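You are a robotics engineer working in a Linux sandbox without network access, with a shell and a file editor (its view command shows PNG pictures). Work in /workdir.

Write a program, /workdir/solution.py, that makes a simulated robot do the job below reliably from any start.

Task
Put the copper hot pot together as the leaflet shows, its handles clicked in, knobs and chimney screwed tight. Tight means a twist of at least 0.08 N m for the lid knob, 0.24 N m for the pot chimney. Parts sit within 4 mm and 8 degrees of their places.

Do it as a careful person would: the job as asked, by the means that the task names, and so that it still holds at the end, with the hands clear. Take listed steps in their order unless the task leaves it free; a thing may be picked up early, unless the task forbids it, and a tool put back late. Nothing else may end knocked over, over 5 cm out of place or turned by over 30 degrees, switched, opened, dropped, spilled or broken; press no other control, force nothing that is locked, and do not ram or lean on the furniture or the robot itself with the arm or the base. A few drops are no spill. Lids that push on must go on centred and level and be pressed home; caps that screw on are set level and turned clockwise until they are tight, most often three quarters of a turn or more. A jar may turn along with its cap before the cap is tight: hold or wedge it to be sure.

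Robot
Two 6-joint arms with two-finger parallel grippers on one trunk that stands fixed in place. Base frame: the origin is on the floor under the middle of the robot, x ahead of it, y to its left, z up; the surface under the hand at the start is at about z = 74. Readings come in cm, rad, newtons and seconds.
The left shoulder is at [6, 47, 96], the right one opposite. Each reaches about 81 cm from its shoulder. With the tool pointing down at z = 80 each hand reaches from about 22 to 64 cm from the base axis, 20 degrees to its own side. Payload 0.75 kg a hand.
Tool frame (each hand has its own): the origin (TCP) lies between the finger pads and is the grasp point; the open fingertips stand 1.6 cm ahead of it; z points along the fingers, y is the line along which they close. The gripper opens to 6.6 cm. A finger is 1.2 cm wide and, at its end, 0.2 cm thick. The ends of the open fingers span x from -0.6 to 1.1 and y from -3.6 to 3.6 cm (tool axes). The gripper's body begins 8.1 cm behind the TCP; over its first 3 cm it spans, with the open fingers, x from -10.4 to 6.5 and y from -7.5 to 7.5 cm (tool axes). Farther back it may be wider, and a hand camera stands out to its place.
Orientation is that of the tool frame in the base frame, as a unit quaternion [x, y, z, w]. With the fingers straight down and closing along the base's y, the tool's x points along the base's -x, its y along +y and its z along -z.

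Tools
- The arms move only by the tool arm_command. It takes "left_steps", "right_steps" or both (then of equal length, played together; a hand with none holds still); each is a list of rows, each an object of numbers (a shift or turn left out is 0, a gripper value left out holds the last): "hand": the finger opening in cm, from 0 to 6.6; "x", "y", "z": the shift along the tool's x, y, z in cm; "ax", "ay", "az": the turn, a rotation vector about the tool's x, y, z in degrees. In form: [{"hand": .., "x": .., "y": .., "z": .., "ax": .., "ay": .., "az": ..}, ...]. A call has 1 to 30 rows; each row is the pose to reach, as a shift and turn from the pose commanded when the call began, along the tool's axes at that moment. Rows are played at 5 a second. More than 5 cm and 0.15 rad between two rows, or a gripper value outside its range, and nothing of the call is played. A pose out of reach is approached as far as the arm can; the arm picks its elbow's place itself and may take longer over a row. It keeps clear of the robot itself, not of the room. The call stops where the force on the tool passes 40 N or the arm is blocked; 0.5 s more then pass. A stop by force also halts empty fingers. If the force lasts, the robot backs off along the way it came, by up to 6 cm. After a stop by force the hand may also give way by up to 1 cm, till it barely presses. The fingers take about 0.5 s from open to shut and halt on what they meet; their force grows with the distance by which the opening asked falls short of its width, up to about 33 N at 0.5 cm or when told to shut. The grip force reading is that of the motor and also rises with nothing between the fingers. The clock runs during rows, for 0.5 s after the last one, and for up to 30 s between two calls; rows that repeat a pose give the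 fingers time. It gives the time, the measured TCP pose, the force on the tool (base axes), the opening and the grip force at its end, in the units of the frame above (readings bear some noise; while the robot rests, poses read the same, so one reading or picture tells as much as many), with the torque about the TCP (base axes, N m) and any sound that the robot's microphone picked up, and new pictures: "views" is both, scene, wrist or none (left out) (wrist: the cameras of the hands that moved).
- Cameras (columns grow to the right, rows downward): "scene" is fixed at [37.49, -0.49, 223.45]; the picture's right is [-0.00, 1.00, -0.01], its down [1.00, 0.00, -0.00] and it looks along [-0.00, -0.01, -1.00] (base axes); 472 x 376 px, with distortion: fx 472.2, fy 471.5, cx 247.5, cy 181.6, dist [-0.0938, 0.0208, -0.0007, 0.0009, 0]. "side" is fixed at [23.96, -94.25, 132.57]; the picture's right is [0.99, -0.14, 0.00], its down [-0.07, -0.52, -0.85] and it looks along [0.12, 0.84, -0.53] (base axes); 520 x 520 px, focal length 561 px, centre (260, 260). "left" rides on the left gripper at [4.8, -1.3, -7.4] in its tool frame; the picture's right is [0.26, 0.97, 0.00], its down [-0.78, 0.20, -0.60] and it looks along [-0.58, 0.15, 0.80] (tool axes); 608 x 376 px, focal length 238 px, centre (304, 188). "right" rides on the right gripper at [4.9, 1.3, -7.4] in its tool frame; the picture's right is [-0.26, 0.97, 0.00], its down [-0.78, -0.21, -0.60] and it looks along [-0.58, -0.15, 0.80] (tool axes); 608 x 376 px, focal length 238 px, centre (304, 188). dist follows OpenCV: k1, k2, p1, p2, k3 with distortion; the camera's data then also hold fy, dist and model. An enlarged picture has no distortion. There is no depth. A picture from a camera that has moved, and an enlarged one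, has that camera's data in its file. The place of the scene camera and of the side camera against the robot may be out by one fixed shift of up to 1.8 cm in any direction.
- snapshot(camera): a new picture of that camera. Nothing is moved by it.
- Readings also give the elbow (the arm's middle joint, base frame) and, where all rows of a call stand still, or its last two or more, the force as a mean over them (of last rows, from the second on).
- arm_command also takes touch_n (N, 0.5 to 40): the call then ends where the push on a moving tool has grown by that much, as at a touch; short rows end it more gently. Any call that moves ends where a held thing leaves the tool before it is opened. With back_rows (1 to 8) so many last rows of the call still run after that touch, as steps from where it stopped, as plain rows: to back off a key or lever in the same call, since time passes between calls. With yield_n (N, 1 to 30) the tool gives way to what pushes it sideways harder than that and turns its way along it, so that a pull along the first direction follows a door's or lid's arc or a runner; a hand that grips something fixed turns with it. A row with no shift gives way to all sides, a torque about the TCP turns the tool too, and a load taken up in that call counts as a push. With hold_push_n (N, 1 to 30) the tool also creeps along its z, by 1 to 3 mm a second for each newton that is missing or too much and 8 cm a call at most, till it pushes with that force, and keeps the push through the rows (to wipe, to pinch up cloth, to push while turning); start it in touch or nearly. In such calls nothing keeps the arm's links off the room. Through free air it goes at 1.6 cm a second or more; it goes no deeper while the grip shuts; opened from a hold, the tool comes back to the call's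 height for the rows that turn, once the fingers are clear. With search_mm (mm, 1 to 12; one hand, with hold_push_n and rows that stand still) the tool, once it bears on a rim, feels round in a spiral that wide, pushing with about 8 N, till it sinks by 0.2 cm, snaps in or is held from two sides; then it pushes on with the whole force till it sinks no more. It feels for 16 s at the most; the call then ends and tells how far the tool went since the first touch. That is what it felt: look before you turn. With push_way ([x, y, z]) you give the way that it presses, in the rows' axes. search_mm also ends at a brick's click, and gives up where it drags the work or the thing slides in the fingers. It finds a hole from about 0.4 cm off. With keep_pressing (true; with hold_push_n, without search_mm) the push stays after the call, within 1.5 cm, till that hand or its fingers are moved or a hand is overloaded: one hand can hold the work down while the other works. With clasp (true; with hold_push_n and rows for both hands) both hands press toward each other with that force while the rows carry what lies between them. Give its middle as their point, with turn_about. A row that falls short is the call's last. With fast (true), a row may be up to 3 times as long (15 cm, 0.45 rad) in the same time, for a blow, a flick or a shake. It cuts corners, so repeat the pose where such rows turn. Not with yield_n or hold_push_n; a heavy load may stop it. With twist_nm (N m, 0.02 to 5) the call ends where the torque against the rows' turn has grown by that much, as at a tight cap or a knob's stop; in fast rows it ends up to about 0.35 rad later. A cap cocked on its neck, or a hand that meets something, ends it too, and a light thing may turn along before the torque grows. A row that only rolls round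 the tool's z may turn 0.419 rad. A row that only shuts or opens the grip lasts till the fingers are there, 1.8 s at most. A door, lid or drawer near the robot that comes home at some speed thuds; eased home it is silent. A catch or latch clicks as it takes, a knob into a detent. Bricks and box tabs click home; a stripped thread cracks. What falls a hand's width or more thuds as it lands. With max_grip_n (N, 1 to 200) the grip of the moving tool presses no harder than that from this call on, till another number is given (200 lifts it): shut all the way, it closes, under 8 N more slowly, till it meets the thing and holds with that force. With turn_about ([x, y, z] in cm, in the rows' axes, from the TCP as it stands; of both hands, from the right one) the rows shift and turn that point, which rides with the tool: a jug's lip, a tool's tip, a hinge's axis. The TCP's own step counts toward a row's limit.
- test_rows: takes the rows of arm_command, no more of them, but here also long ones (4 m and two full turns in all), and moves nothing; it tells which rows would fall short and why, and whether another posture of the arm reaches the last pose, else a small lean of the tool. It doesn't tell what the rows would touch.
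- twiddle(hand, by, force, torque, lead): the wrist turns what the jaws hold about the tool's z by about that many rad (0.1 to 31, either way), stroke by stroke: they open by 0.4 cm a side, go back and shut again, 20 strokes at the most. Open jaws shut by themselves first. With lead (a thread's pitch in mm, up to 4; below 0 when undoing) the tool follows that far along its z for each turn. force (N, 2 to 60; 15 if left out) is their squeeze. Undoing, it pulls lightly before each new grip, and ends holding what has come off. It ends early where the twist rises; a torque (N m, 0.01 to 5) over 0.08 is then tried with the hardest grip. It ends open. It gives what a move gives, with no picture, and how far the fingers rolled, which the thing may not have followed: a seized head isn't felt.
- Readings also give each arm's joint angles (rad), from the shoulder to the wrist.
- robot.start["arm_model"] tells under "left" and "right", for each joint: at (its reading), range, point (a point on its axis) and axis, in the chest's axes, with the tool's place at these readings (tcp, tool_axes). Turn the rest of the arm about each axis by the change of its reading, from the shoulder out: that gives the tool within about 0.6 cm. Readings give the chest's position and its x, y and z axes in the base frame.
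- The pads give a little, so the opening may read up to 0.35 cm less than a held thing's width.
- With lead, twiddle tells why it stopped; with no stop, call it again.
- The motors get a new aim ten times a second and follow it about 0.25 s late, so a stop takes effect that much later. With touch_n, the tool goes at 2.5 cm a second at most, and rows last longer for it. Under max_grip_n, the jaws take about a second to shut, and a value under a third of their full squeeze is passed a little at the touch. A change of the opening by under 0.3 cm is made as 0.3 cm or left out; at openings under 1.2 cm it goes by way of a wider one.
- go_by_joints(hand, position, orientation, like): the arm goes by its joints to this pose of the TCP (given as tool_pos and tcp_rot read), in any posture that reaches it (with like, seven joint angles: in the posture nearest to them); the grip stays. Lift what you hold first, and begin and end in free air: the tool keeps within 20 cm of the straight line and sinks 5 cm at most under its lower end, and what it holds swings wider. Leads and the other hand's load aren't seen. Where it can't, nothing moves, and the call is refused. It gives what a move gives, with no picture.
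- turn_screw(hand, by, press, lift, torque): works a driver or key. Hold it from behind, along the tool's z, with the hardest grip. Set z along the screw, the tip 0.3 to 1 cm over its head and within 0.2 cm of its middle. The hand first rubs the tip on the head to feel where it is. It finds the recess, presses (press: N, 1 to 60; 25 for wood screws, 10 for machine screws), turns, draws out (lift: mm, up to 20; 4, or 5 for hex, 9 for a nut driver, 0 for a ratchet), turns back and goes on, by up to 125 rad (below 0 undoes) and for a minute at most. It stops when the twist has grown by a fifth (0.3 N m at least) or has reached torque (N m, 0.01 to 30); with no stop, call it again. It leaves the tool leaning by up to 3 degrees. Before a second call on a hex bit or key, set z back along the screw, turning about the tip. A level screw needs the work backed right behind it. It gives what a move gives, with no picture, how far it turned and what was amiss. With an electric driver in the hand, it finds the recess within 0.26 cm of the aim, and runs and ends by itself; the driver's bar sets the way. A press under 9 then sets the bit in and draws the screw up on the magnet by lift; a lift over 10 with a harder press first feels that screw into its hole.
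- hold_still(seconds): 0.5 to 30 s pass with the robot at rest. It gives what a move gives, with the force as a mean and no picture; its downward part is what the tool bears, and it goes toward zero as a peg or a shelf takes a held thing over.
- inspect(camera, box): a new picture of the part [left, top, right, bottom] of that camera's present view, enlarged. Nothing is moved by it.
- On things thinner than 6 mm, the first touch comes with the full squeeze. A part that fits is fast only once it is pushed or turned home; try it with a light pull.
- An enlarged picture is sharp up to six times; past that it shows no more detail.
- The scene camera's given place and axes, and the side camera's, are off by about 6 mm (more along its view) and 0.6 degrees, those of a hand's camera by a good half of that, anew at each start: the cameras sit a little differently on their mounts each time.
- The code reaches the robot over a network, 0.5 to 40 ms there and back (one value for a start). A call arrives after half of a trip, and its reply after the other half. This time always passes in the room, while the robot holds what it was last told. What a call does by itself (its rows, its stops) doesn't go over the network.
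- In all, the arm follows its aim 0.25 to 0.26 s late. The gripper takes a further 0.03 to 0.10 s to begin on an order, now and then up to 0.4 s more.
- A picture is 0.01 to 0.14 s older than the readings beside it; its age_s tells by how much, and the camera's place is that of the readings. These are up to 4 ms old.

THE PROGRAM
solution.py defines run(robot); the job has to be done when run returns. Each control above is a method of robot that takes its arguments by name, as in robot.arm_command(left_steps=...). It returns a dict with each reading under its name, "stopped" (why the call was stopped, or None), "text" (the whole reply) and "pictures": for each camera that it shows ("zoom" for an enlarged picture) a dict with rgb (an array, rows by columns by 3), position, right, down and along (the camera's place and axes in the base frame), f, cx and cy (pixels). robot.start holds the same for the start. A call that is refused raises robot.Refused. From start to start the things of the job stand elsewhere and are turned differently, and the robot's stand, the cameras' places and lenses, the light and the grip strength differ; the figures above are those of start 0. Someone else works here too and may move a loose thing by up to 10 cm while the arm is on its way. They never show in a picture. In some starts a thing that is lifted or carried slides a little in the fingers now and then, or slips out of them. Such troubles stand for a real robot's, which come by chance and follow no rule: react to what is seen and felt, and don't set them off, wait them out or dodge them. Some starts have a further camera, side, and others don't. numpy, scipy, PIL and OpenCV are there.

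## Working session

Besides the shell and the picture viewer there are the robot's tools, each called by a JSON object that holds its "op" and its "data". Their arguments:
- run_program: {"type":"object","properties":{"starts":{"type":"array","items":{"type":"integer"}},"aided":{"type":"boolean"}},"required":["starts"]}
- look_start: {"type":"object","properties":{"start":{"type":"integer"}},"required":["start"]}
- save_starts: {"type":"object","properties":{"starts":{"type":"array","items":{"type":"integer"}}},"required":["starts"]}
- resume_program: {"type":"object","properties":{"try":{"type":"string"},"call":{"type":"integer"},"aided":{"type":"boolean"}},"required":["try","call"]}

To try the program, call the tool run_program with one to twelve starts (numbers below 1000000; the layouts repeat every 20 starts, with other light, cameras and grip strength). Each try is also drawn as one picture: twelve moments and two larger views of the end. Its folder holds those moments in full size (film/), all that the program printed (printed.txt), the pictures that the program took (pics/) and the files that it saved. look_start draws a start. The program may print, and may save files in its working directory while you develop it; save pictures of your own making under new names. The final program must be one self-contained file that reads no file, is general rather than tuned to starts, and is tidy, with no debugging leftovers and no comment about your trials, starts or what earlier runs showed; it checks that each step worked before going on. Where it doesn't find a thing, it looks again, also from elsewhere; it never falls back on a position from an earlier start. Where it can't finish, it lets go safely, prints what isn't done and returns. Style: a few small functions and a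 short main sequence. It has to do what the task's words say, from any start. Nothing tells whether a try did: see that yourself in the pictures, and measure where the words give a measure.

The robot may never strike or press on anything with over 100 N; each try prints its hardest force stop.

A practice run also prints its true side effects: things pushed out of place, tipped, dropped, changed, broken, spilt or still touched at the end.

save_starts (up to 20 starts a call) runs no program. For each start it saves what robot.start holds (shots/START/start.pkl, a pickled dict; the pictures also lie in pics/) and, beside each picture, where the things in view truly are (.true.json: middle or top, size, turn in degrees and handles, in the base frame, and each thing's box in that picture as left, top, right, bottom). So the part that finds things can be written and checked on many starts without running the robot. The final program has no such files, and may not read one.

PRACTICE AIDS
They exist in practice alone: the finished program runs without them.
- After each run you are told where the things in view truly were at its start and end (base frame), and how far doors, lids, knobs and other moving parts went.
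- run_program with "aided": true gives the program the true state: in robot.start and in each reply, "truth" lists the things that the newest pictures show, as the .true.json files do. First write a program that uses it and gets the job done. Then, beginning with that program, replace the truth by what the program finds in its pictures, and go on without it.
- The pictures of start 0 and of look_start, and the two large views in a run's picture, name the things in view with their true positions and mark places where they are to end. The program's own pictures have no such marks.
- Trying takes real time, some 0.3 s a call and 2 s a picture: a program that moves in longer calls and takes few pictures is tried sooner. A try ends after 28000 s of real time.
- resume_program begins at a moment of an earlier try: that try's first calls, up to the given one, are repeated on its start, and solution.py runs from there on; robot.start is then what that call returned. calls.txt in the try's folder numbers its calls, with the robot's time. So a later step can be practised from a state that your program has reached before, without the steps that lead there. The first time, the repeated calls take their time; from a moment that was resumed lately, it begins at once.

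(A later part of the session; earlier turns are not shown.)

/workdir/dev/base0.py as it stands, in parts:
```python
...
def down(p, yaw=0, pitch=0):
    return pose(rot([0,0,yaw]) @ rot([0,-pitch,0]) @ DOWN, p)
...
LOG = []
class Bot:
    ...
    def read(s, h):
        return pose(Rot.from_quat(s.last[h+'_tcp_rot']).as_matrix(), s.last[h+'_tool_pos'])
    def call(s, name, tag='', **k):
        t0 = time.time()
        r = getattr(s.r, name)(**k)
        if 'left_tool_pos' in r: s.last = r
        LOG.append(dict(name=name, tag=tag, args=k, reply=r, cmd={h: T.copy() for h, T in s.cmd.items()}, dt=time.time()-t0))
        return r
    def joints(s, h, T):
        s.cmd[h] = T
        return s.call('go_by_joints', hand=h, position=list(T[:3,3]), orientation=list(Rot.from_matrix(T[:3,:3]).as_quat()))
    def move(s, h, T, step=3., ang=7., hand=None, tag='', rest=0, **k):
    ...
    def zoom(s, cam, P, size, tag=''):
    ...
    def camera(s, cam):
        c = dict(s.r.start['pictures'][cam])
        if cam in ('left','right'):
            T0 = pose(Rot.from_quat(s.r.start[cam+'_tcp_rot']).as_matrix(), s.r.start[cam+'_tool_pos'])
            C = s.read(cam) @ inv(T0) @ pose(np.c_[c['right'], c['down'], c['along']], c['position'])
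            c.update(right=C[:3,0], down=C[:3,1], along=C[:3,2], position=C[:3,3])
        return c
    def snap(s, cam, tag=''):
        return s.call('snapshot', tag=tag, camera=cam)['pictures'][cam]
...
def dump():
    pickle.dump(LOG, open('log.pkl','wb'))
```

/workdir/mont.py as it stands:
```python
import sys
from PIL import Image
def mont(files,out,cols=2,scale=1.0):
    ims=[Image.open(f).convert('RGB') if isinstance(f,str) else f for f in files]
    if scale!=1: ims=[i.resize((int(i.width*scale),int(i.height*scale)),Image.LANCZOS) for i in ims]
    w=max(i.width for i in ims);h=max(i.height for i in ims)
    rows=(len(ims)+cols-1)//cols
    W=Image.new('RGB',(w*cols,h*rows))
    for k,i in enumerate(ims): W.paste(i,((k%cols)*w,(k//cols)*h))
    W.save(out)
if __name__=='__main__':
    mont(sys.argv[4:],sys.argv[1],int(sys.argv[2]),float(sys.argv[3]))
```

View /workdir/pics/m2.png

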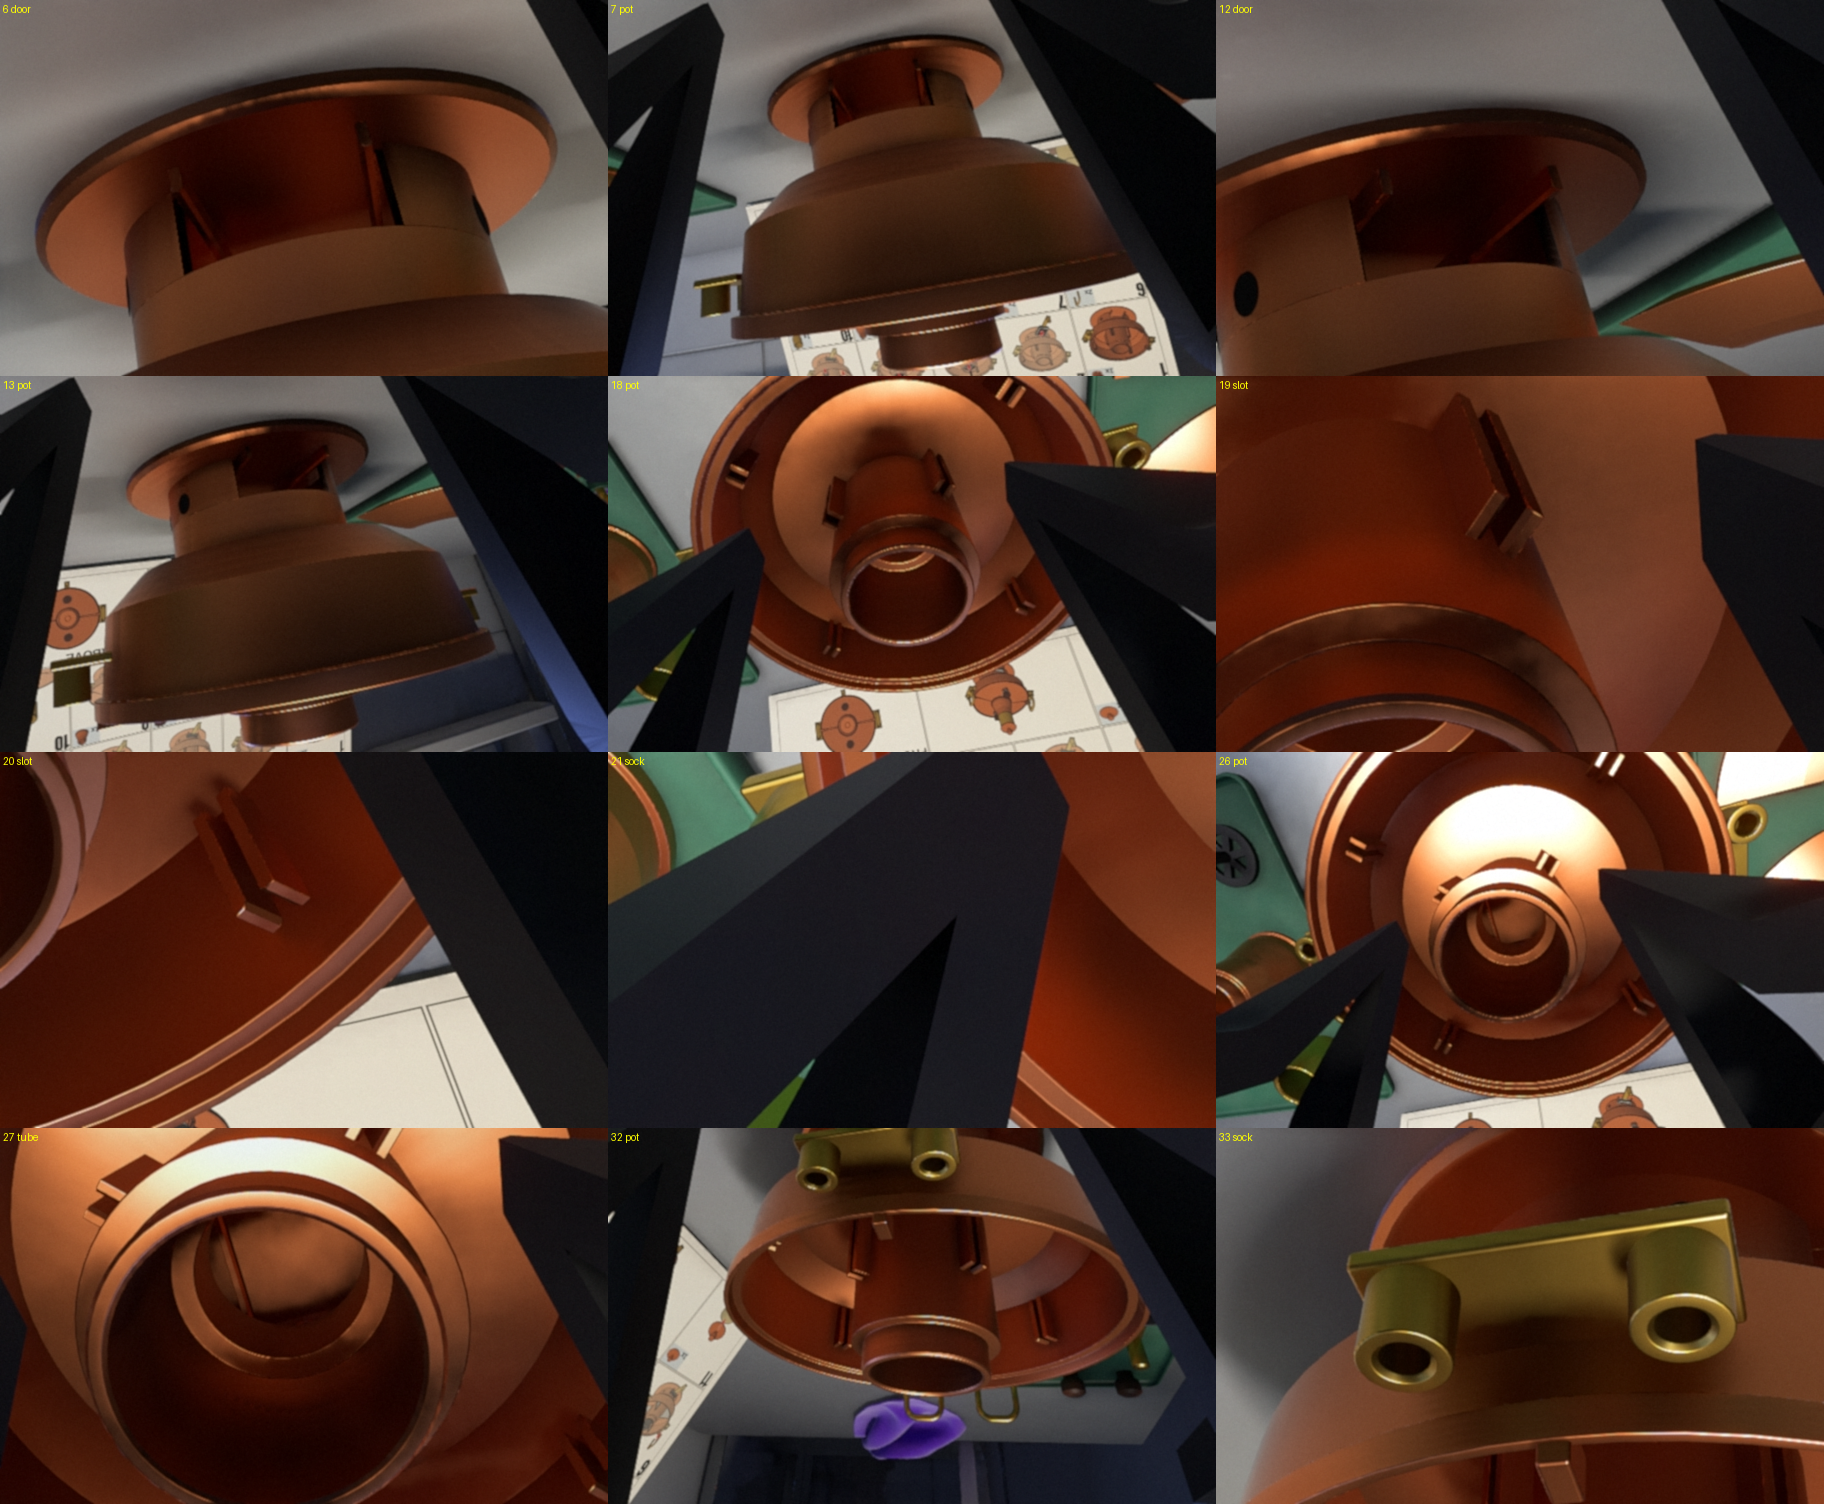

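View /workdir/pics/m.png

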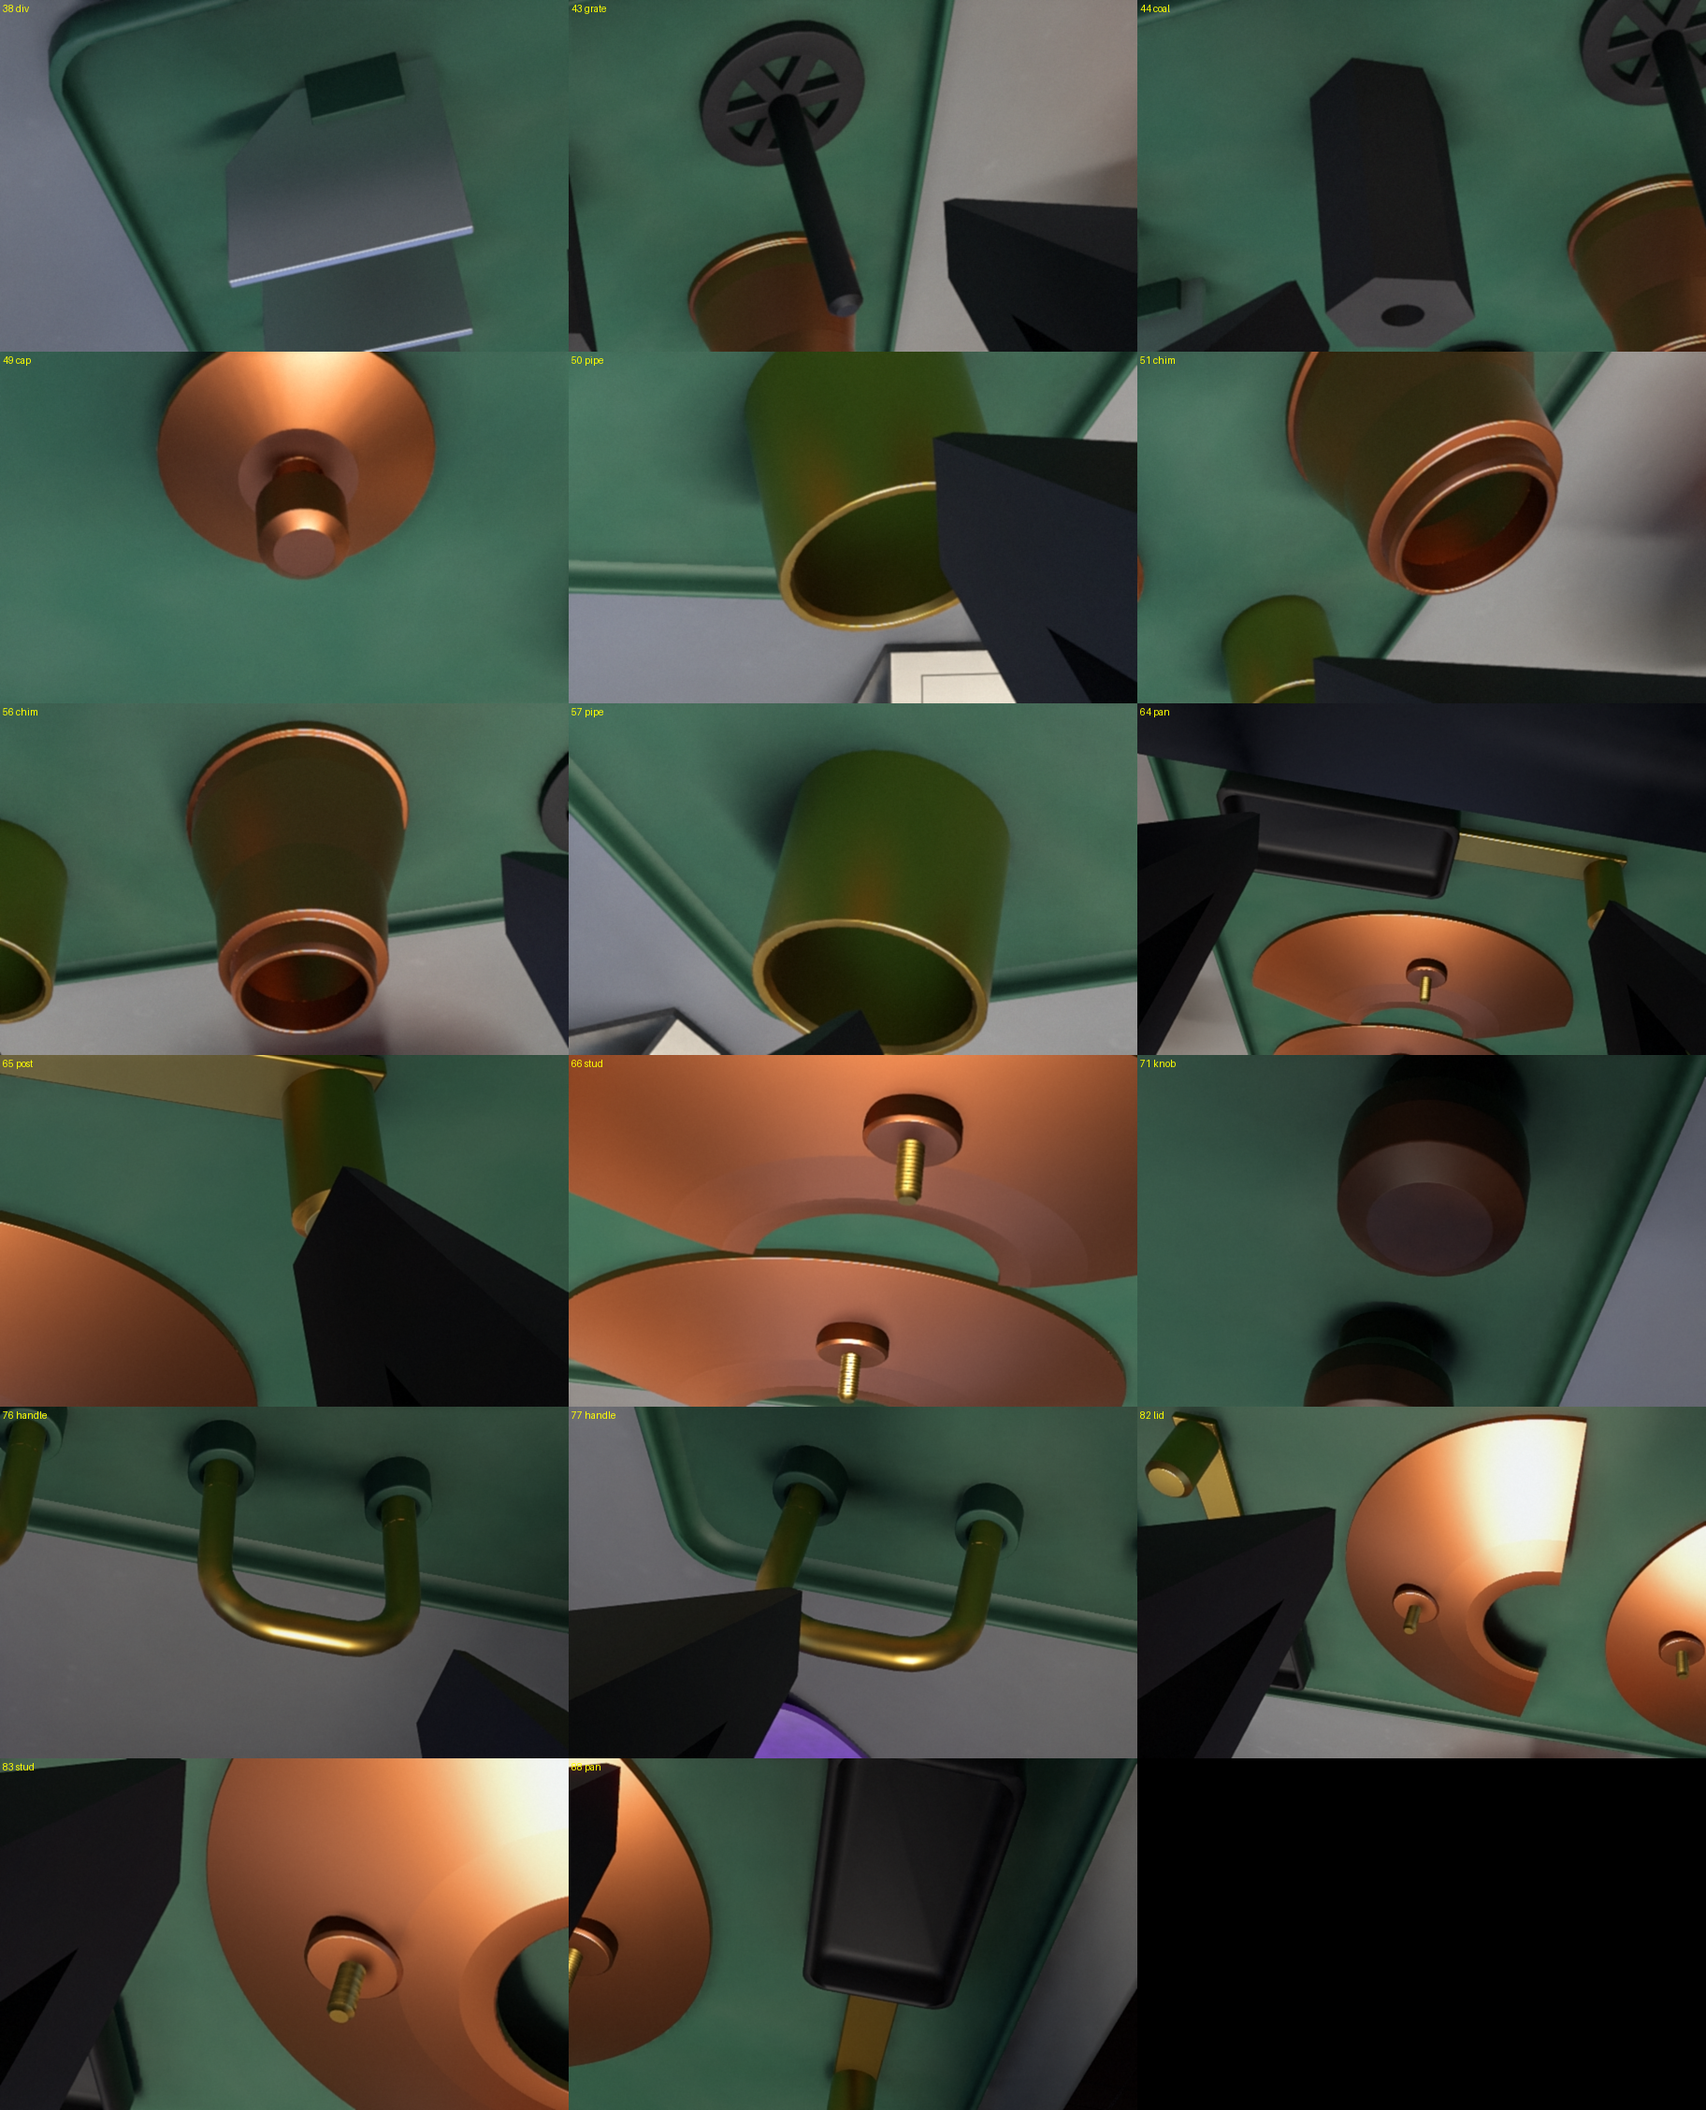

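```bash
cd /workdir; python3 - <<'E'
import pickle,numpy as np
from scipy.spatial.transform import Rotation as Rot
np.set_printoptions(precision=2,suppress=True,linewidth=200)
for s in range(20):
    d=pickle.load(open(f'shots/{s}/start.pkl','rb'))
    o=[]
    for h in('left','right'):
        c=d['pictures'][h]; R=Rot.from_quat(d[h+'_tcp_rot']).as_matrix()
        o+=[R.T@(c['position']-d[h+'_tool_pos']),R.T@c['along'],c['f'],c['rgb'].shape[:2],'dist' in c]
    c=d['pictures']['scene'];e=d['pictures']['side']
    print(s,*o,c['f'],c['rgb'].shape[:2],e['position'].round(),e['f'])
E
```

```text
0 [ 4.77 -1.32 -7.35] [-0.58  0.16  0.8 ] 237.5 (376, 608) False [ 4.82  1.22 -7.36] [-0.58 -0.15  0.8 ] 237.5 (376, 608) False 472.2 (376, 472) [ 24. -94. 133.] 561.1
1 [ 4.92 -1.24 -7.37] [-0.58  0.15  0.8 ] 237.5 (376, 608) False [ 4.83  1.38 -7.36] [-0.58 -0.15  0.8 ] 237.5 (376, 608) False 475.9 (376, 472) [ 21. -93. 129.] 583.8
2 [ 4.9  -1.28 -7.36] [-0.58  0.15  0.8 ] 237.5 (376, 608) False [ 4.88  1.34 -7.4 ] [-0.58 -0.15  0.8 ] 237.5 (376, 608) False 393.3 (376, 472) [  6. 100. 144.] 714.3
3 [ 4.91 -1.26 -7.38] [-0.58  0.15  0.8 ] 237.5 (376, 608) False [ 4.84  1.34 -7.4 ] [-0.58 -0.15  0.8 ] 237.5 (376, 608) False 405.5 (376, 472) [ 23.  81. 126.] 541.9
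4 [ 4.91 -1.28 -7.38] [-0.58  0.15  0.8 ] 237.5 (376, 608) False [ 4.88  1.36 -7.41] [-0.58 -0.15  0.8 ] 237.5 (376, 608) False 384.7 (376, 472) [  8. -88. 127.] 614.1
5 [ 4.81 -1.33 -7.38] [-0.58  0.15  0.8 ] 237.5 (376, 608) False [ 4.85  1.21 -7.41] [-0.58 -0.15  0.8 ] 237.5 (376, 608) False 387.3 (376, 472) [  9. -82. 128.] 571.1
6 [ 4.86 -1.31 -7.39] [-0.58  0.15  0.8 ] 237.5 (376, 608) False [ 4.9   1.25 -7.39] [-0.58 -0.15  0.8 ] 237.5 (376, 608) False 382.6 (376, 472) [  5. -81. 131.] 581.0
7 [ 4.86 -1.33 -7.37] [-0.58  0.15  0.8 ] 237.5 (376, 608) False [ 4.9   1.3  -7.38] [-0.58 -0.15  0.8 ] 237.5 (376, 608) False 475.9 (376, 472) [  6. -78. 127.] 599.4
8 [ 4.84 -1.35 -7.36] [-0.58  0.15  0.8 ] 237.5 (376, 608) False [ 4.88  1.26 -7.4 ] [-0.58 -0.15  0.8 ] 237.5 (376, 608) False 356.8 (376, 472) [ 10. -80. 131.] 570.2
9 [ 4.9  -1.27 -7.36] [-0.58  0.15  0.8 ] 237.5 (376, 608) False [ 4.85  1.35 -7.4 ] [-0.58 -0.15  0.8 ] 237.5 (376, 608) False 475.9 (376, 472) [  5.  84. 124.] 552.8
10 [ 4.84 -1.3  -7.35] [-0.58  0.15  0.8 ] 237.5 (376, 608) False [ 4.91  1.27 -7.38] [-0.58 -0.15  0.8 ] 237.5 (376, 608) False 443.9 (376, 472) [ 12.  81. 132.] 533.4
11 [ 4.86 -1.34 -7.35] [-0.58  0.15  0.8 ] 237.5 (376, 608) False [ 4.93  1.24 -7.38] [-0.58 -0.15  0.8 ] 237.5 (376, 608) False 391.9 (376, 472) [  7. -85. 133.] 590.0
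12 [ 4.85 -1.26 -7.37] [-0.57  0.15  0.8 ] 237.5 (376, 608) False [ 4.79  1.3  -7.39] [-0.57 -0.15  0.8 ] 237.5 (376, 608) False 385.6 (376, 472) [ 12. -87. 126.] 589.0
13 [ 4.9  -1.32 -7.35] [-0.58  0.15  0.8 ] 237.5 (376, 608) False [ 4.93  1.35 -7.38] [-0.58 -0.15  0.8 ] 237.5 (376, 608) False 371.2 (376, 472) [ 26. -87. 120.] 577.8
14 [ 4.9  -1.26 -7.36] [-0.58  0.15  0.8 ] 237.5 (376, 608) False [ 4.84  1.39 -7.39] [-0.58 -0.15  0.8 ] 237.5 (376, 608) False 359.0 (376, 472) [  7. -80. 123.] 609.6
15 [ 4.87 -1.28 -7.39] [-0.58  0.15  0.8 ] 237.5 (376, 608) False [ 4.82  1.37 -7.4 ] [-0.58 -0.16  0.8 ] 237.5 (376, 608) False 327.4 (376, 472) [ 30. -84. 132.] 545.0
16 [ 4.83 -1.29 -7.38] [-0.57  0.15  0.8 ] 237.5 (376, 608) False [ 4.87  1.24 -7.39] [-0.57 -0.15  0.8 ] 237.5 (376, 608) False 470.5 (376, 472) [ 20. -88. 118.] 595.3
17 [ 4.85 -1.22 -7.39] [-0.58  0.15  0.8 ] 237.5 (376, 608) False [ 4.78  1.36 -7.42] [-0.58 -0.15  0.8 ] 237.5 (376, 608) False 331.3 (376, 472) [ 34. -95. 115.] 508.6
18 [ 4.9  -1.32 -7.38] [-0.58  0.15  0.8 ] 237.5 (376, 608) False [ 4.91  1.29 -7.36] [-0.58 -0.15  0.8 ] 237.5 (376, 608) False 475.9 (376, 472) [ 17.  89. 113.] 551.7
19 [ 4.79 -1.25 -7.36] [-0.58  0.15  0.8 ] 237.5 (376, 608) False [ 4.79  1.26 -7.38] [-0.58 -0.15  0.8 ] 237.5 (376, 608) False 387.0 (376, 472) [ 15.  92. 121.] 550.0
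```

```bash
cd /workdir; cat > dev/a_geom.py <<'E'
import cv2
import numpy as np
from scipy.spatial.transform import Rotation

inv, norm = np.linalg.inv, np.linalg.norm


# ---------------------------------------------------------------- poses (cm, degrees)

def pose(shift=(0, 0, 0), turn=(0, 0, 0)):
    T = np.eye(4)
    T[:3, :3] = Rotation.from_rotvec(np.radians(turn)).as_matrix()
    T[:3, 3] = shift
    return T


def at(x=0., y=0., z=0., yaw=0.):
    return pose((x, y, z), (0, 0, yaw))


def turn_of(T):
    return np.degrees(Rotation.from_matrix(T[:3, :3]).as_rotvec())


def yaw_of(T):
    return np.degrees(np.arctan2(T[1, 0] - T[0, 1], T[0, 0] + T[1, 1]))


def tilt_of(T):
    return np.degrees(np.arccos(np.clip(T[2, 2], -1, 1)))


def wrap(angle, period=360.):
    return (angle + period / 2) % period - period / 2


def apply(T, points):
    return np.asarray(points, float) @ T[:3, :3].T + T[:3, 3]


# ---------------------------------------------------------------- meshes

def skin(rings, closed=True):
    """Triangles between successive rings of points."""
    m, n = rings.shape[:2]
    i, j = np.mgrid[:m - 1, :n if closed else n - 1].reshape(2, -1)
    a, b = i * n + j, i * n + (j + 1) % n
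    return rings.reshape(-1, 3), np.r_[np.c_[a, b, b + n], np.c_[a, b + n, a + n]]


def lathe(profile, n=40, arc=None, spread=(0, 0)):
    """Turns (radius, height) points about z; spread pulls the quarters apart to a rounded rectangle."""
    angle = np.radians(np.linspace(*arc, n) if arc else (np.arange(n) + .5) * 360 / n)
    way = np.c_[np.cos(angle), np.sin(angle)]
    rings = [np.c_[max(r, 1e-3) * way + np.sign(way) * spread, np.full(n, z)] for r, z in profile]
    return skin(np.array(rings), closed=not arc)


def loft(*outlines):
    """Closed body through convex outlines of equal length."""
    rings = np.array(outlines, float)
    ends = [1e-3 * ring + .999 * ring.mean(0) for ring in rings[[0, -1]]]
    return skin(np.array([ends[0], *rings, ends[1]]))


def plate(outline, y0, y1):
    return loft(*[[(x, y, z) for x, z in outline] for y in (y0, y1)])


def box(x0, x1, y0, y1, z0, z1):
    return plate([(x0, z0), (x1, z0), (x1, z1), (x0, z1)], y0, y1)


def wire(path, radius, n=20):
    """Round bar along a path of (x, z) points."""
    path = np.array([(x, 0, z) for x, z in path])
    along = np.gradient(path, np.r_[0, np.cumsum(norm(np.diff(path, axis=0), axis=1))], axis=0)
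    side = np.cross(along / norm(along, axis=1, keepdims=True), (0, 1, 0))
    angle = np.arange(n)[:, None] * 2 * np.pi / n
    return loft(*(path[:, None] + radius * (side[:, None] * np.cos(angle) + np.sin(angle) * (0, 1, 0))))


def put(piece, T):
    return apply(T, piece[0]), piece[1]


class Shape:
    """A mesh with its edges; those that are creases or outlines show in pictures."""

    def __init__(self, *pieces):
        first = np.cumsum([0] + [len(v) for v, _ in pieces])
        self.points = np.vstack([v for v, _ in pieces])
        self.faces = np.vstack([f + k for (_, f), k in zip(pieces, first)])
        a, b, c = self.points[self.faces.T]
        normal = np.cross(b - a, c - a)
        normal /= norm(normal, axis=1, keepdims=True) + 1e-15
        sides = np.sort(self.faces[:, [0, 1, 1, 2, 2, 0]].reshape(-1, 2), axis=1)
        self.edges, one = np.unique(sides, axis=0, return_index=True)
        other = len(sides) - 1 - np.unique(sides[::-1], axis=0, return_index=True)[1]
        self.normals = normal[one // 3], normal[other // 3]
        self.crease = (one == other) | ((self.normals[0] * self.normals[1]).sum(1) < .93)

    def lines(self, eye):
        sight = self.points[self.edges[:, 0]] - eye
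        one, other = [(n * sight).sum(1) for n in self.normals]
        return self.edges[self.crease | (one * other < 0)]
E
cat > dev/c_vision.py <<'E'


# ---------------------------------------------------------------- fitting shapes to pictures

class View:
    """A picture, its camera's pose and its colour gradients."""

    def __init__(self, picture, camera):
        self.rgb, self.camera = np.ascontiguousarray(picture["rgb"], np.uint8), camera
        self.f, self.centre = picture["f"], np.array([picture["cx"], picture["cy"]]) - .5
        self.size = np.array(self.rgb.shape[1::-1])
        if "dist" in picture:
            lens = [np.array([[self.f, 0, self.centre[0]], [0, fy, self.centre[1]], [0, 0, 1]])
                    for fy in (picture["fy"], self.f)]
            self.rgb = cv2.undistort(self.rgb, lens[0], np.array(picture["dist"], float), None, lens[1])
        light = cv2.GaussianBlur(np.log(self.rgb.astype(np.float32) + 25), (0, 0), 1.)
        self.dx, self.dy = [cv2.Sobel(light, cv2.CV_32F, *d, scale=1 / 8) for d in ((1, 0), (0, 1))]
        self.grain = max(float(np.median(norm(self.dx, axis=2))), .002)

    def pixels(self, local):
        return self.f * local[..., :2] / np.maximum(local[..., 2:], .1) + self.centre

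    def project(self, points):
        return self.pixels(apply(inv(self.camera), points))

    def on_level(self, pixels, z):
        ray = np.c_[(np.atleast_2d(pixels) - self.centre) / self.f, np.ones(len(np.atleast_2d(pixels)))]
        ray = ray @ self.camera[:3, :3].T
        return self.camera[:3, 3] + ray * ((z - self.camera[2, 3]) / ray[:, 2:])

    def hidden(self, points, things):
        """Which points lie behind a surface of the things."""
        local = apply(inv(self.camera), points)
        uv = self.pixels(local)
        covered = np.zeros(len(points), bool)
        for shape, T in things if len(points) else ():
            corners = apply(inv(self.camera) @ T, shape.points)[shape.faces]
            corners = corners[(corners[..., 2].min(1) > .3) & (corners[..., 2].min(1) < local[:, 2].max())]
            flat = self.pixels(corners)
            low, high = flat.min(1), flat.max(1)
            near = np.flatnonzero(((low < uv.max(0)) & (high > uv.min(0))).all(1))
            i, k = np.nonzero((uv[:, :1] > low[near, 0]) & (uv[:, :1] < high[near, 0])
                              & (uv[:, 1:] > low[near, 1]) & (uv[:, 1:] < high[near, 1]))
            d = flat[near[k]] - uv[i, None]
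            share = d[:, [1, 2, 0], 0] * d[:, [2, 0, 1], 1] - d[:, [1, 2, 0], 1] * d[:, [2, 0, 1], 0]
            share /= share.sum(1, keepdims=True) + 1e-12
            nearness = (share / corners[near[k], :, 2]).sum(1)
            covered[i[(share > 1e-6).all(1) & (nearness * (local[i, 2] - .06) > 1)]] = True
        return covered

    def marks(self, shape, T, things, spacing=5.):
        """Visible points along a shape's lines: the ends of their edges and how far along they lie."""
        lines = shape.lines(apply(inv(T), self.camera[:3, 3]))
        ends = apply(inv(self.camera) @ T, shape.points)[lines]
        ahead = ends[..., 2].max(1) > 1
        lines, ends = lines[ahead], ends[ahead]
        length = np.minimum(norm(np.diff(self.pixels(ends), axis=1)[:, 0], axis=1), 3000)
        total = np.r_[0, np.cumsum(length)]
        places = np.arange(spacing / 2, total[-1], spacing)
        k = np.searchsorted(total, places) - 1
        t = ((places - total[k]) / length[k])[:, None]
        local = ends[k, 0] * (1 - t) + ends[k, 1] * t
        uv = self.pixels(local)
        keep = np.flatnonzero((local[:, 2] > 1) & (uv > 4).all(1) & (uv < self.size - 5).all(1))
        keep = keep[~self.hidden(apply(self.camera, local[keep]), things)]
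        return lines[k[keep]], t[keep]

    def outline(self, shape, T, things, spacing=5.):
        """The same as points in the shape's frame, with their pixels and the lines' normals there."""
        lines, t = self.marks(shape, T, things, spacing)
        a, b = shape.points[lines.T]
        points = a + (b - a) * t
        uv = self.project(apply(T, points))
        along = self.project(apply(T, points + (b - a) * 1e-3)) - uv
        return points, uv, along[:, ::-1] * (-1, 1) / (norm(along, axis=1, keepdims=True) + 1e-12)

    def edges_across(self, uv, normal, reach):
        """The clearest picture edges along each normal: their offsets and their strengths (0 to 1)."""
        steps = np.arange(-reach - 1, reach + 2)
        along = normal[:, ::-1] * (1, -1)
        gx = gy = 0
        for side in (-2, 0, 2):
            grid = ((uv + side * along)[:, None] + steps[:, None] * normal[:, None]).astype(np.float32)
            gx = gx + cv2.remap(self.dx, grid, None, cv2.INTER_LINEAR) / 3
            gy = gy + cv2.remap(self.dy, grid, None, cv2.INTER_LINEAR) / 3
        across, aslant = [norm(gx * w[:, :1, None] + gy * w[:, 1:, None], axis=2) for w in (normal, along)]
        before, here, after = across[:, :-2], across[:, 1:-1], across[:, 2:]
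        height = np.where((here > before) & (here >= after), np.maximum(here - 2 * aslant[:, 1:-1], 0), 0)
        offset = steps[1:-1] + np.clip((after - before) / (2 * np.maximum(2 * here - before - after, 1e-9)), -.5, .5)
        best = np.argsort(-height, axis=1)[:, :2 + reach // 2]
        height = np.take_along_axis(height, best, 1) / self.grain
        return np.take_along_axis(offset, best, 1), height ** 2 / (height ** 2 + 9) * (height / (height + 6)) ** .5
E
cat > dev/shapes0.py <<'E'
from a_geom import *
def P(**k): return k
def pot(p):
    g=lambda k:p[k]
    body=lathe([(0,0),(g('footr'),0),(g('footr'),g('footz')),(g('footr')-.3,g('footz2')),(0,g('footz2'))],64)
    stem=lathe([(g('stemr'),g('doorz')),(g('stemr'),g('stemz')),(g('c1r'),g('c1z')),(g('c2r'),g('c2z')),(g('c3r'),g('lipz')),(g('rimr'),g('lipz')),(g('rimr'),g('rimz')),(g('rimi'),g('rimz')),(g('rimi'),g('ledgez')),(g('wallr'),g('ledgez')),(g('w2r'),g('w2z')),(g('floorr'),g('floorz')),(g('tuber'),g('floorz')),(g('tuber'),g('shz')),(g('neckr'),g('shz')),(g('neckr'),g('neckz')),(g('borer'),g('neckz')),(g('borer'),g('seatz')),(g('seatr'),g('seatz')),(g('seatr'),g('seatz')-.3)],64)
    wall=lathe([(g('stemr'),g('footz2')),(g('stemr'),g('doorz'))],40,arc=(-90+g('doora'),270-g('doora')))
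    ps=[body,stem,wall]
    for s in(1,-1):
        ps.append(box(s*g('raily'),s*(g('raily')+g('railw')),-g('rail0'),3,g('footz2'),g('railz')))
        ps.append(box(s*9.8,s*g('platex'),-g('platey'),g('platey'),g('platez')-g('platet'),g('platez')))
        ps.append(box(s*g('lug0'),s*g('lug1'),-g('lugy'),g('lugy'),g('ledgez'),g('lugz')))
        for t in(1,-1):
            ps.append(put(lathe([(g('sockr'),g('platez')),(g('sockr'),g('sockz')),(g('socki'),g('sockz')),(g('socki'),g('platez'))],24),at(s*g('sockx'),t*g('socky'))))
        for a in(45,135,225,315):
            ps.append(put(box(3.6,g('in1'),s*g('gap'),s*(g('gap')+g('ribt')),g('floorz'),g('inz')),at(yaw=a)))
            ps.append(put(box(g('out0'),9.7,s*g('gap'),s*(g('gap')+g('ribt')),g('outz0'),g('outz')),at(yaw=a)))
    return Shape(*ps)
POT=P(footr=7.5,footz=.3,footz2=.5,stemr=4.6,doorz=2.8,stemz=4.4,c1r=7.8,c1z=5.8,c2r=9.6,c2z=8,c3r=10,lipz=11.3,rimr=10.4,rimz=12,rimi=10.1,ledgez=11.6,wallr=9.7,w2r=9.3,w2z=8.1,floorr=7.6,floorz=6.2,tuber=3.75,shz=13,neckr=3.05,neckz=14.5,borer=2.72,seatz=6.5,seatr=2.1,doora=36,raily=2.3,railw=.2,rail0=5.5,railz=1.,platex=12.3,platey=3.,platez=9.6,platet=.3,lug0=9.3,lug1=10.4,lugy=.25,lugz=12.4,sockr=.8,sockz=10.9,socki=.47,sockx=11.5,socky=2.25,in1=4.6,gap=.22,ribt=.2,inz=10,out0=8.8,outz0=8,outz=10.6)
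def tray(p):
    return Shape(lathe([(p['r'],0),(p['r'],p['h']),(p['r']-p['w'],p['h']),(p['r']-p['w']-p['s'],.4),(0,.4)],32,spread=(p['a']-p['r'],p['b']-p['r'])))
TRAYL=P(a=17,b=15.5,r=1.5,h=.8,w=.3,s=.3); TRAYR=P(a=17,b=15.5,r=1.5,h=.8,w=.3,s=.3)
def pan(p):
    return Shape(put(lathe([(0,0),(p['r']-p['c'],0),(p['r'],p['c']),(p['r'],p['h']),(p['r']-p['w'],p['h']),(p['r']-p['w'],.5),(0,.2)],24,spread=(p['a']-p['r'],p['b']-p['r'])),at(0,8-p['b'])),
      box(-p['sw'],p['sw'],-p['end'],8-2*p['b'],p['sz']-p['st'],p['sz']),
      put(lathe([(p['pr'],p['sz']),(p['pr'],p['ph']-p['pc']),(p['pr']-p['pc'],p['ph']),(0,p['ph'])],24),at(0,-p['py'])))
PAN=P(r=.7,c=.2,h=1.4,w=.25,a=2.2,b=4.4,sw=.7,end=8.,sz=.4,st=.2,pr=.8,ph=3.2,pc=.2,py=7.2)
def grate(p):
    return Shape(lathe([(p['ri'],0),(p['r'],0),(p['r'],p['h']),(p['ri'],p['h']),(p['ri'],0)]),lathe([(p['rod'],p['h']),(p['rod'],p['top']-p['c']),(p['rod']-p['c'],p['top']),(0,p['top'])],24),
      *[put(box(-p['ri']-.02,p['ri']+.02,-p['sw'],p['sw'],0,p['h']-.001*a/60),at(yaw=a)) for a in(0,60,120)])
GRATE=P(ri=1.8,r=2.55,h=.4,rod=.45,top=8.2,c=.2,sw=.2)
def coal(p):
    return Shape(lathe([(0,0),(p['r'],0),(p['r'],p['h']),(0,p['h'])],6),lathe([(p['ri'],p['h']+.001),(p['ri'],p['h']+.002)],24))
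COAL=P(r=2.07,h=7.5,ri=.6)
def divider(p):
    return Shape(plate([(-p['a'],0),(p['cx'],0),(p['a'],p['cz']),(p['a'],p['h']),(-p['a'],p['h'])],-p['t'],p['t']))
DIV=P(a=2.75,cx=.6,cz=2.2,h=5.1,t=.125)
def lid(p):
    return Shape(lathe([(p['r'],0),(p['r'],p['t']),(p['r1'],p['z1']),(p['r2'],p['z2']),(p['ri'],p['zi']),(p['ri'],p['zi']-p['t']),(p['r'],0)],40,arc=(-180+p['a'],-p['a'])),
      put(lathe([(p['br'],.8),(p['br'],p['bz']),(p['sr'],p['bz']),(p['sr'],p['sz']-.1),(p['sr']-.1,p['sz']),(0,p['sz'])],24),at(0,-p['sy'])))
LID=P(r=9.95,t=.2,r1=5.5,z1=1.3,r2=3.9,z2=1.55,ri=3.25,zi=1.55,a=2.,br=1.05,bz=1.7,sr=.3,sz=3.1,sy=6.5)
def chim(p):
    return Shape(lathe([(p['bi'],0),(p['br'],0),(p['br'],p['bz']),(p['r0'],p['bz']),(p['r1'],p['z1']),(p['r2'],p['z2']),(p['r3'],p['z3']),(p['nr'],p['z3']),(p['nr'],p['h']),(p['ni'],p['h']),(p['ni'],p['z2']),(p['bi'],p['z1']),(p['bi'],0)]))
CHIM=P(bi=3.15,br=3.6,bz=.4,r0=3.45,r1=3.4,z1=1.8,r2=2.6,z2=5.5,r3=2.5,z3=7.,nr=2.15,h=8.,ni=1.9)
def pipe(p):
    return Shape(lathe([(p['ri'],0),(p['r'],0),(p['r'],p['h']),(p['ri'],p['h']),(p['ri'],0)]))
PIPE=P(ri=2.25,r=2.53,h=5.)
def cap(p):
    return Shape(lathe([(0,0),(p['sr'],0),(p['sr'],p['z0']),(p['r'],p['z0']),(p['r'],p['z1']),(p['r2'],p['z2']),(p['nr'],p['z3']),(p['nr'],p['z4']),(p['kr'],p['z5']),(p['kr'],p['z6']),(p['tr'],p['h']),(0,p['h'])]))
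CAP=P(sr=2.1,z0=.6,r=2.8,z1=.75,r2=1.15,z2=1.5,nr=.5,z3=1.65,z4=2.,kr=.8,z5=2.3,z6=3.1,tr=.5,h=3.4)
def handle(p):
    a=np.radians(np.linspace(0,90,7)); c=p['c']
    half=[(p['x'],0),(p['x'],1)]+[(p['x']-c+c*np.cos(t),p['h']-c+c*np.sin(t)) for t in a]
    return Shape(wire(half+[(-x,z) for x,z in half[::-1]],p['r']))
HANDLE=P(x=2.25,h=5.3,c=1.2,r=.4)
def knob(p):
    return Shape(lathe([(0,0),(p['r0'],0),(p['r0'],p['z0']),(p['r'],p['z1']),(p['r'],p['z2']),(p['tr'],p['h']),(0,p['h'])],32))
KNOB=P(r0=.95,z0=.9,r=1.4,z1=1.4,z2=2.2,tr=.9,h=2.6)
MODELS=dict(pot=(pot,POT),trayl=(tray,TRAYL),trayr=(tray,TRAYR),pan=(pan,PAN),grate=(grate,GRATE),coal=(coal,COAL),div=(divider,DIV),lid=(lid,LID),chim=(chim,CHIM),pipe=(pipe,PIPE),cap=(cap,CAP),handle=(handle,HANDLE),knob=(knob,KNOB))
E
cat > dev/util.py <<'E'
import sys,pickle,json
sys.path[:0]=['/workdir/dev','/workdir']
from a_geom import *
exec(open('/workdir/dev/c_vision.py').read())
from PIL import Image, ImageDraw
from mont import mont
np.set_printoptions(precision=2,suppress=True,linewidth=170)
def cam_of(p):
    T=np.eye(4); T[:3,:3]=Rotation.from_matrix(np.c_[p['right'],p['down'],p['along']]).as_matrix(); T[:3,3]=p['position']; return T
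def overlay(v,things,scale=2,occ=(),spacing=3,text='',gamma=.7):
    im=cv2.resize((255*(v.rgb/255.)**gamma).astype(np.uint8),None,fx=scale,fy=scale,interpolation=cv2.INTER_CUBIC)
    for sh,T in things:
        _,uv,n=v.outline(sh,T,list(things)+list(occ),spacing)
        for u in uv: cv2.circle(im,tuple(np.round(((u+.5)*scale-.5)*16).astype(int)),10,(0,255,255),-1,cv2.LINE_AA,4)
    cv2.putText(im,str(text),(4,16),0,.5,(255,255,0),1)
    return Image.fromarray(im)
E
cat > dev/t1.py <<'E'
from util import *
import shapes0 as S
L=pickle.load(open('/workdir/runs/003_start0/log.pkl','rb'))
sh={k:f(p) for k,(f,p) in S.MODELS.items()}
v=View(L[2]['reply']['pictures']['scene'],cam_of(L[2]['reply']['pictures']['scene']))
hsv=cv2.cvtColor(v.rgb,cv2.COLOR_RGB2HSV); m=((hsv[...,0]>50)&(hsv[...,0]<95)&(hsv[...,1]>50)&(hsv[...,2]>25)).astype(np.uint8)
n,lab,st,_=cv2.connectedComponentsWithStats(m)
for k in range(1,n):
    if st[k,4]>1000:
        P=v.on_level(np.argwhere(lab==k)[:,::-1],74.7); print(cv2.minAreaRect(P[:,:2].astype(np.float32)))
def top(i,px,z):
    p=L[i]['reply']['pictures']['zoom']; v=View(p,cam_of(p)); return v.on_level(np.array(px)/1.25,z)[:,:2]
print('pot',top(4,[[265,252]],88.5))
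print('grate',top(9,[[1545-1180,733-470]],74.8),'chim',top(11,[[938-590,1077-940]],74.7),'pipe',top(11,[[905-590,1317-940]],79.4))
print('lid',top(6,[[1203-1180,359],[1672-1180,357],[1440-1180,133]],74.6),top(6,[[1444-1180,216]],77.5))
E
cd dev; python3 t1.py
```

```text
((46.279205322265625, -44.38856506347656), (31.587339401245117, 33.60503005981445), 87.44147491455078)
pot [[45.32 -9.34]]
grate [[ 35.18 -32.64]] chim [[ 45.68 -34.12]] pipe [[ 56.73 -34.61]]
lid [[42.88  6.1 ]
 [42.78 25.98]
 [33.29 16.15]] [[36.82 15.99]]
```

```bash
cd /workdir; cat dev/base0.py > solution.py; cat >> solution.py <<'E'
def run(robot):
    b = Bot(robot)
    pot=[t for t in robot.start['truth'] if t['name']=='copper hot pot'][0] if isinstance(robot.start['truth'],list) else None
    if pot is None: print(str(robot.start['truth'])[:300]); 
    c=np.array(pot['centre']); c[2]=0
    LOG.append(dict(name='start',tag='',args={},reply=robot.start,cmd=dict(b.cmd),dt=0))
    try:
        b.joints('left', down([25,40,100],0))
        b.joints('right', down([30,-20,100],0))
        P=c+[-4,-2,96]
        h='right'
        b.move(h,down(P+[0,0,3]),tag='big',views='wrist')
        b.move(h,down(P),tag='big',views='wrist')
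        for k in range(2): b.call('hold_still',tag='hold',seconds=1); b.snap(h,'hold')
        for ax,n in((2,6),(0,5),(1,5)):
            for sg in (-1,1,-1)[:2+(ax>0)]:
                for i in range(n):
                    P=P.copy(); P[ax]+=sg*.3
                    b.move(h,down(P),tag='xyz'[ax]+'+-'[sg<0],views='wrist')
        for yaw in (45,90,45,0,-45,-90,0):
            b.move(h,down(P,yaw),tag='yaw',rest=2,views='wrist')
        b.move(h,down([28,-8,100]),tag='away')
        for g in (6.6,4,2,.6,0):
            b.move(h,b.cmd[h],hand=g,rest=4,tag='gap',views='wrist')
        b.zoom(h,b.read(h)[:3,3],5,'tips')
    finally:
        dump()
E
```

```text
(no output)
```

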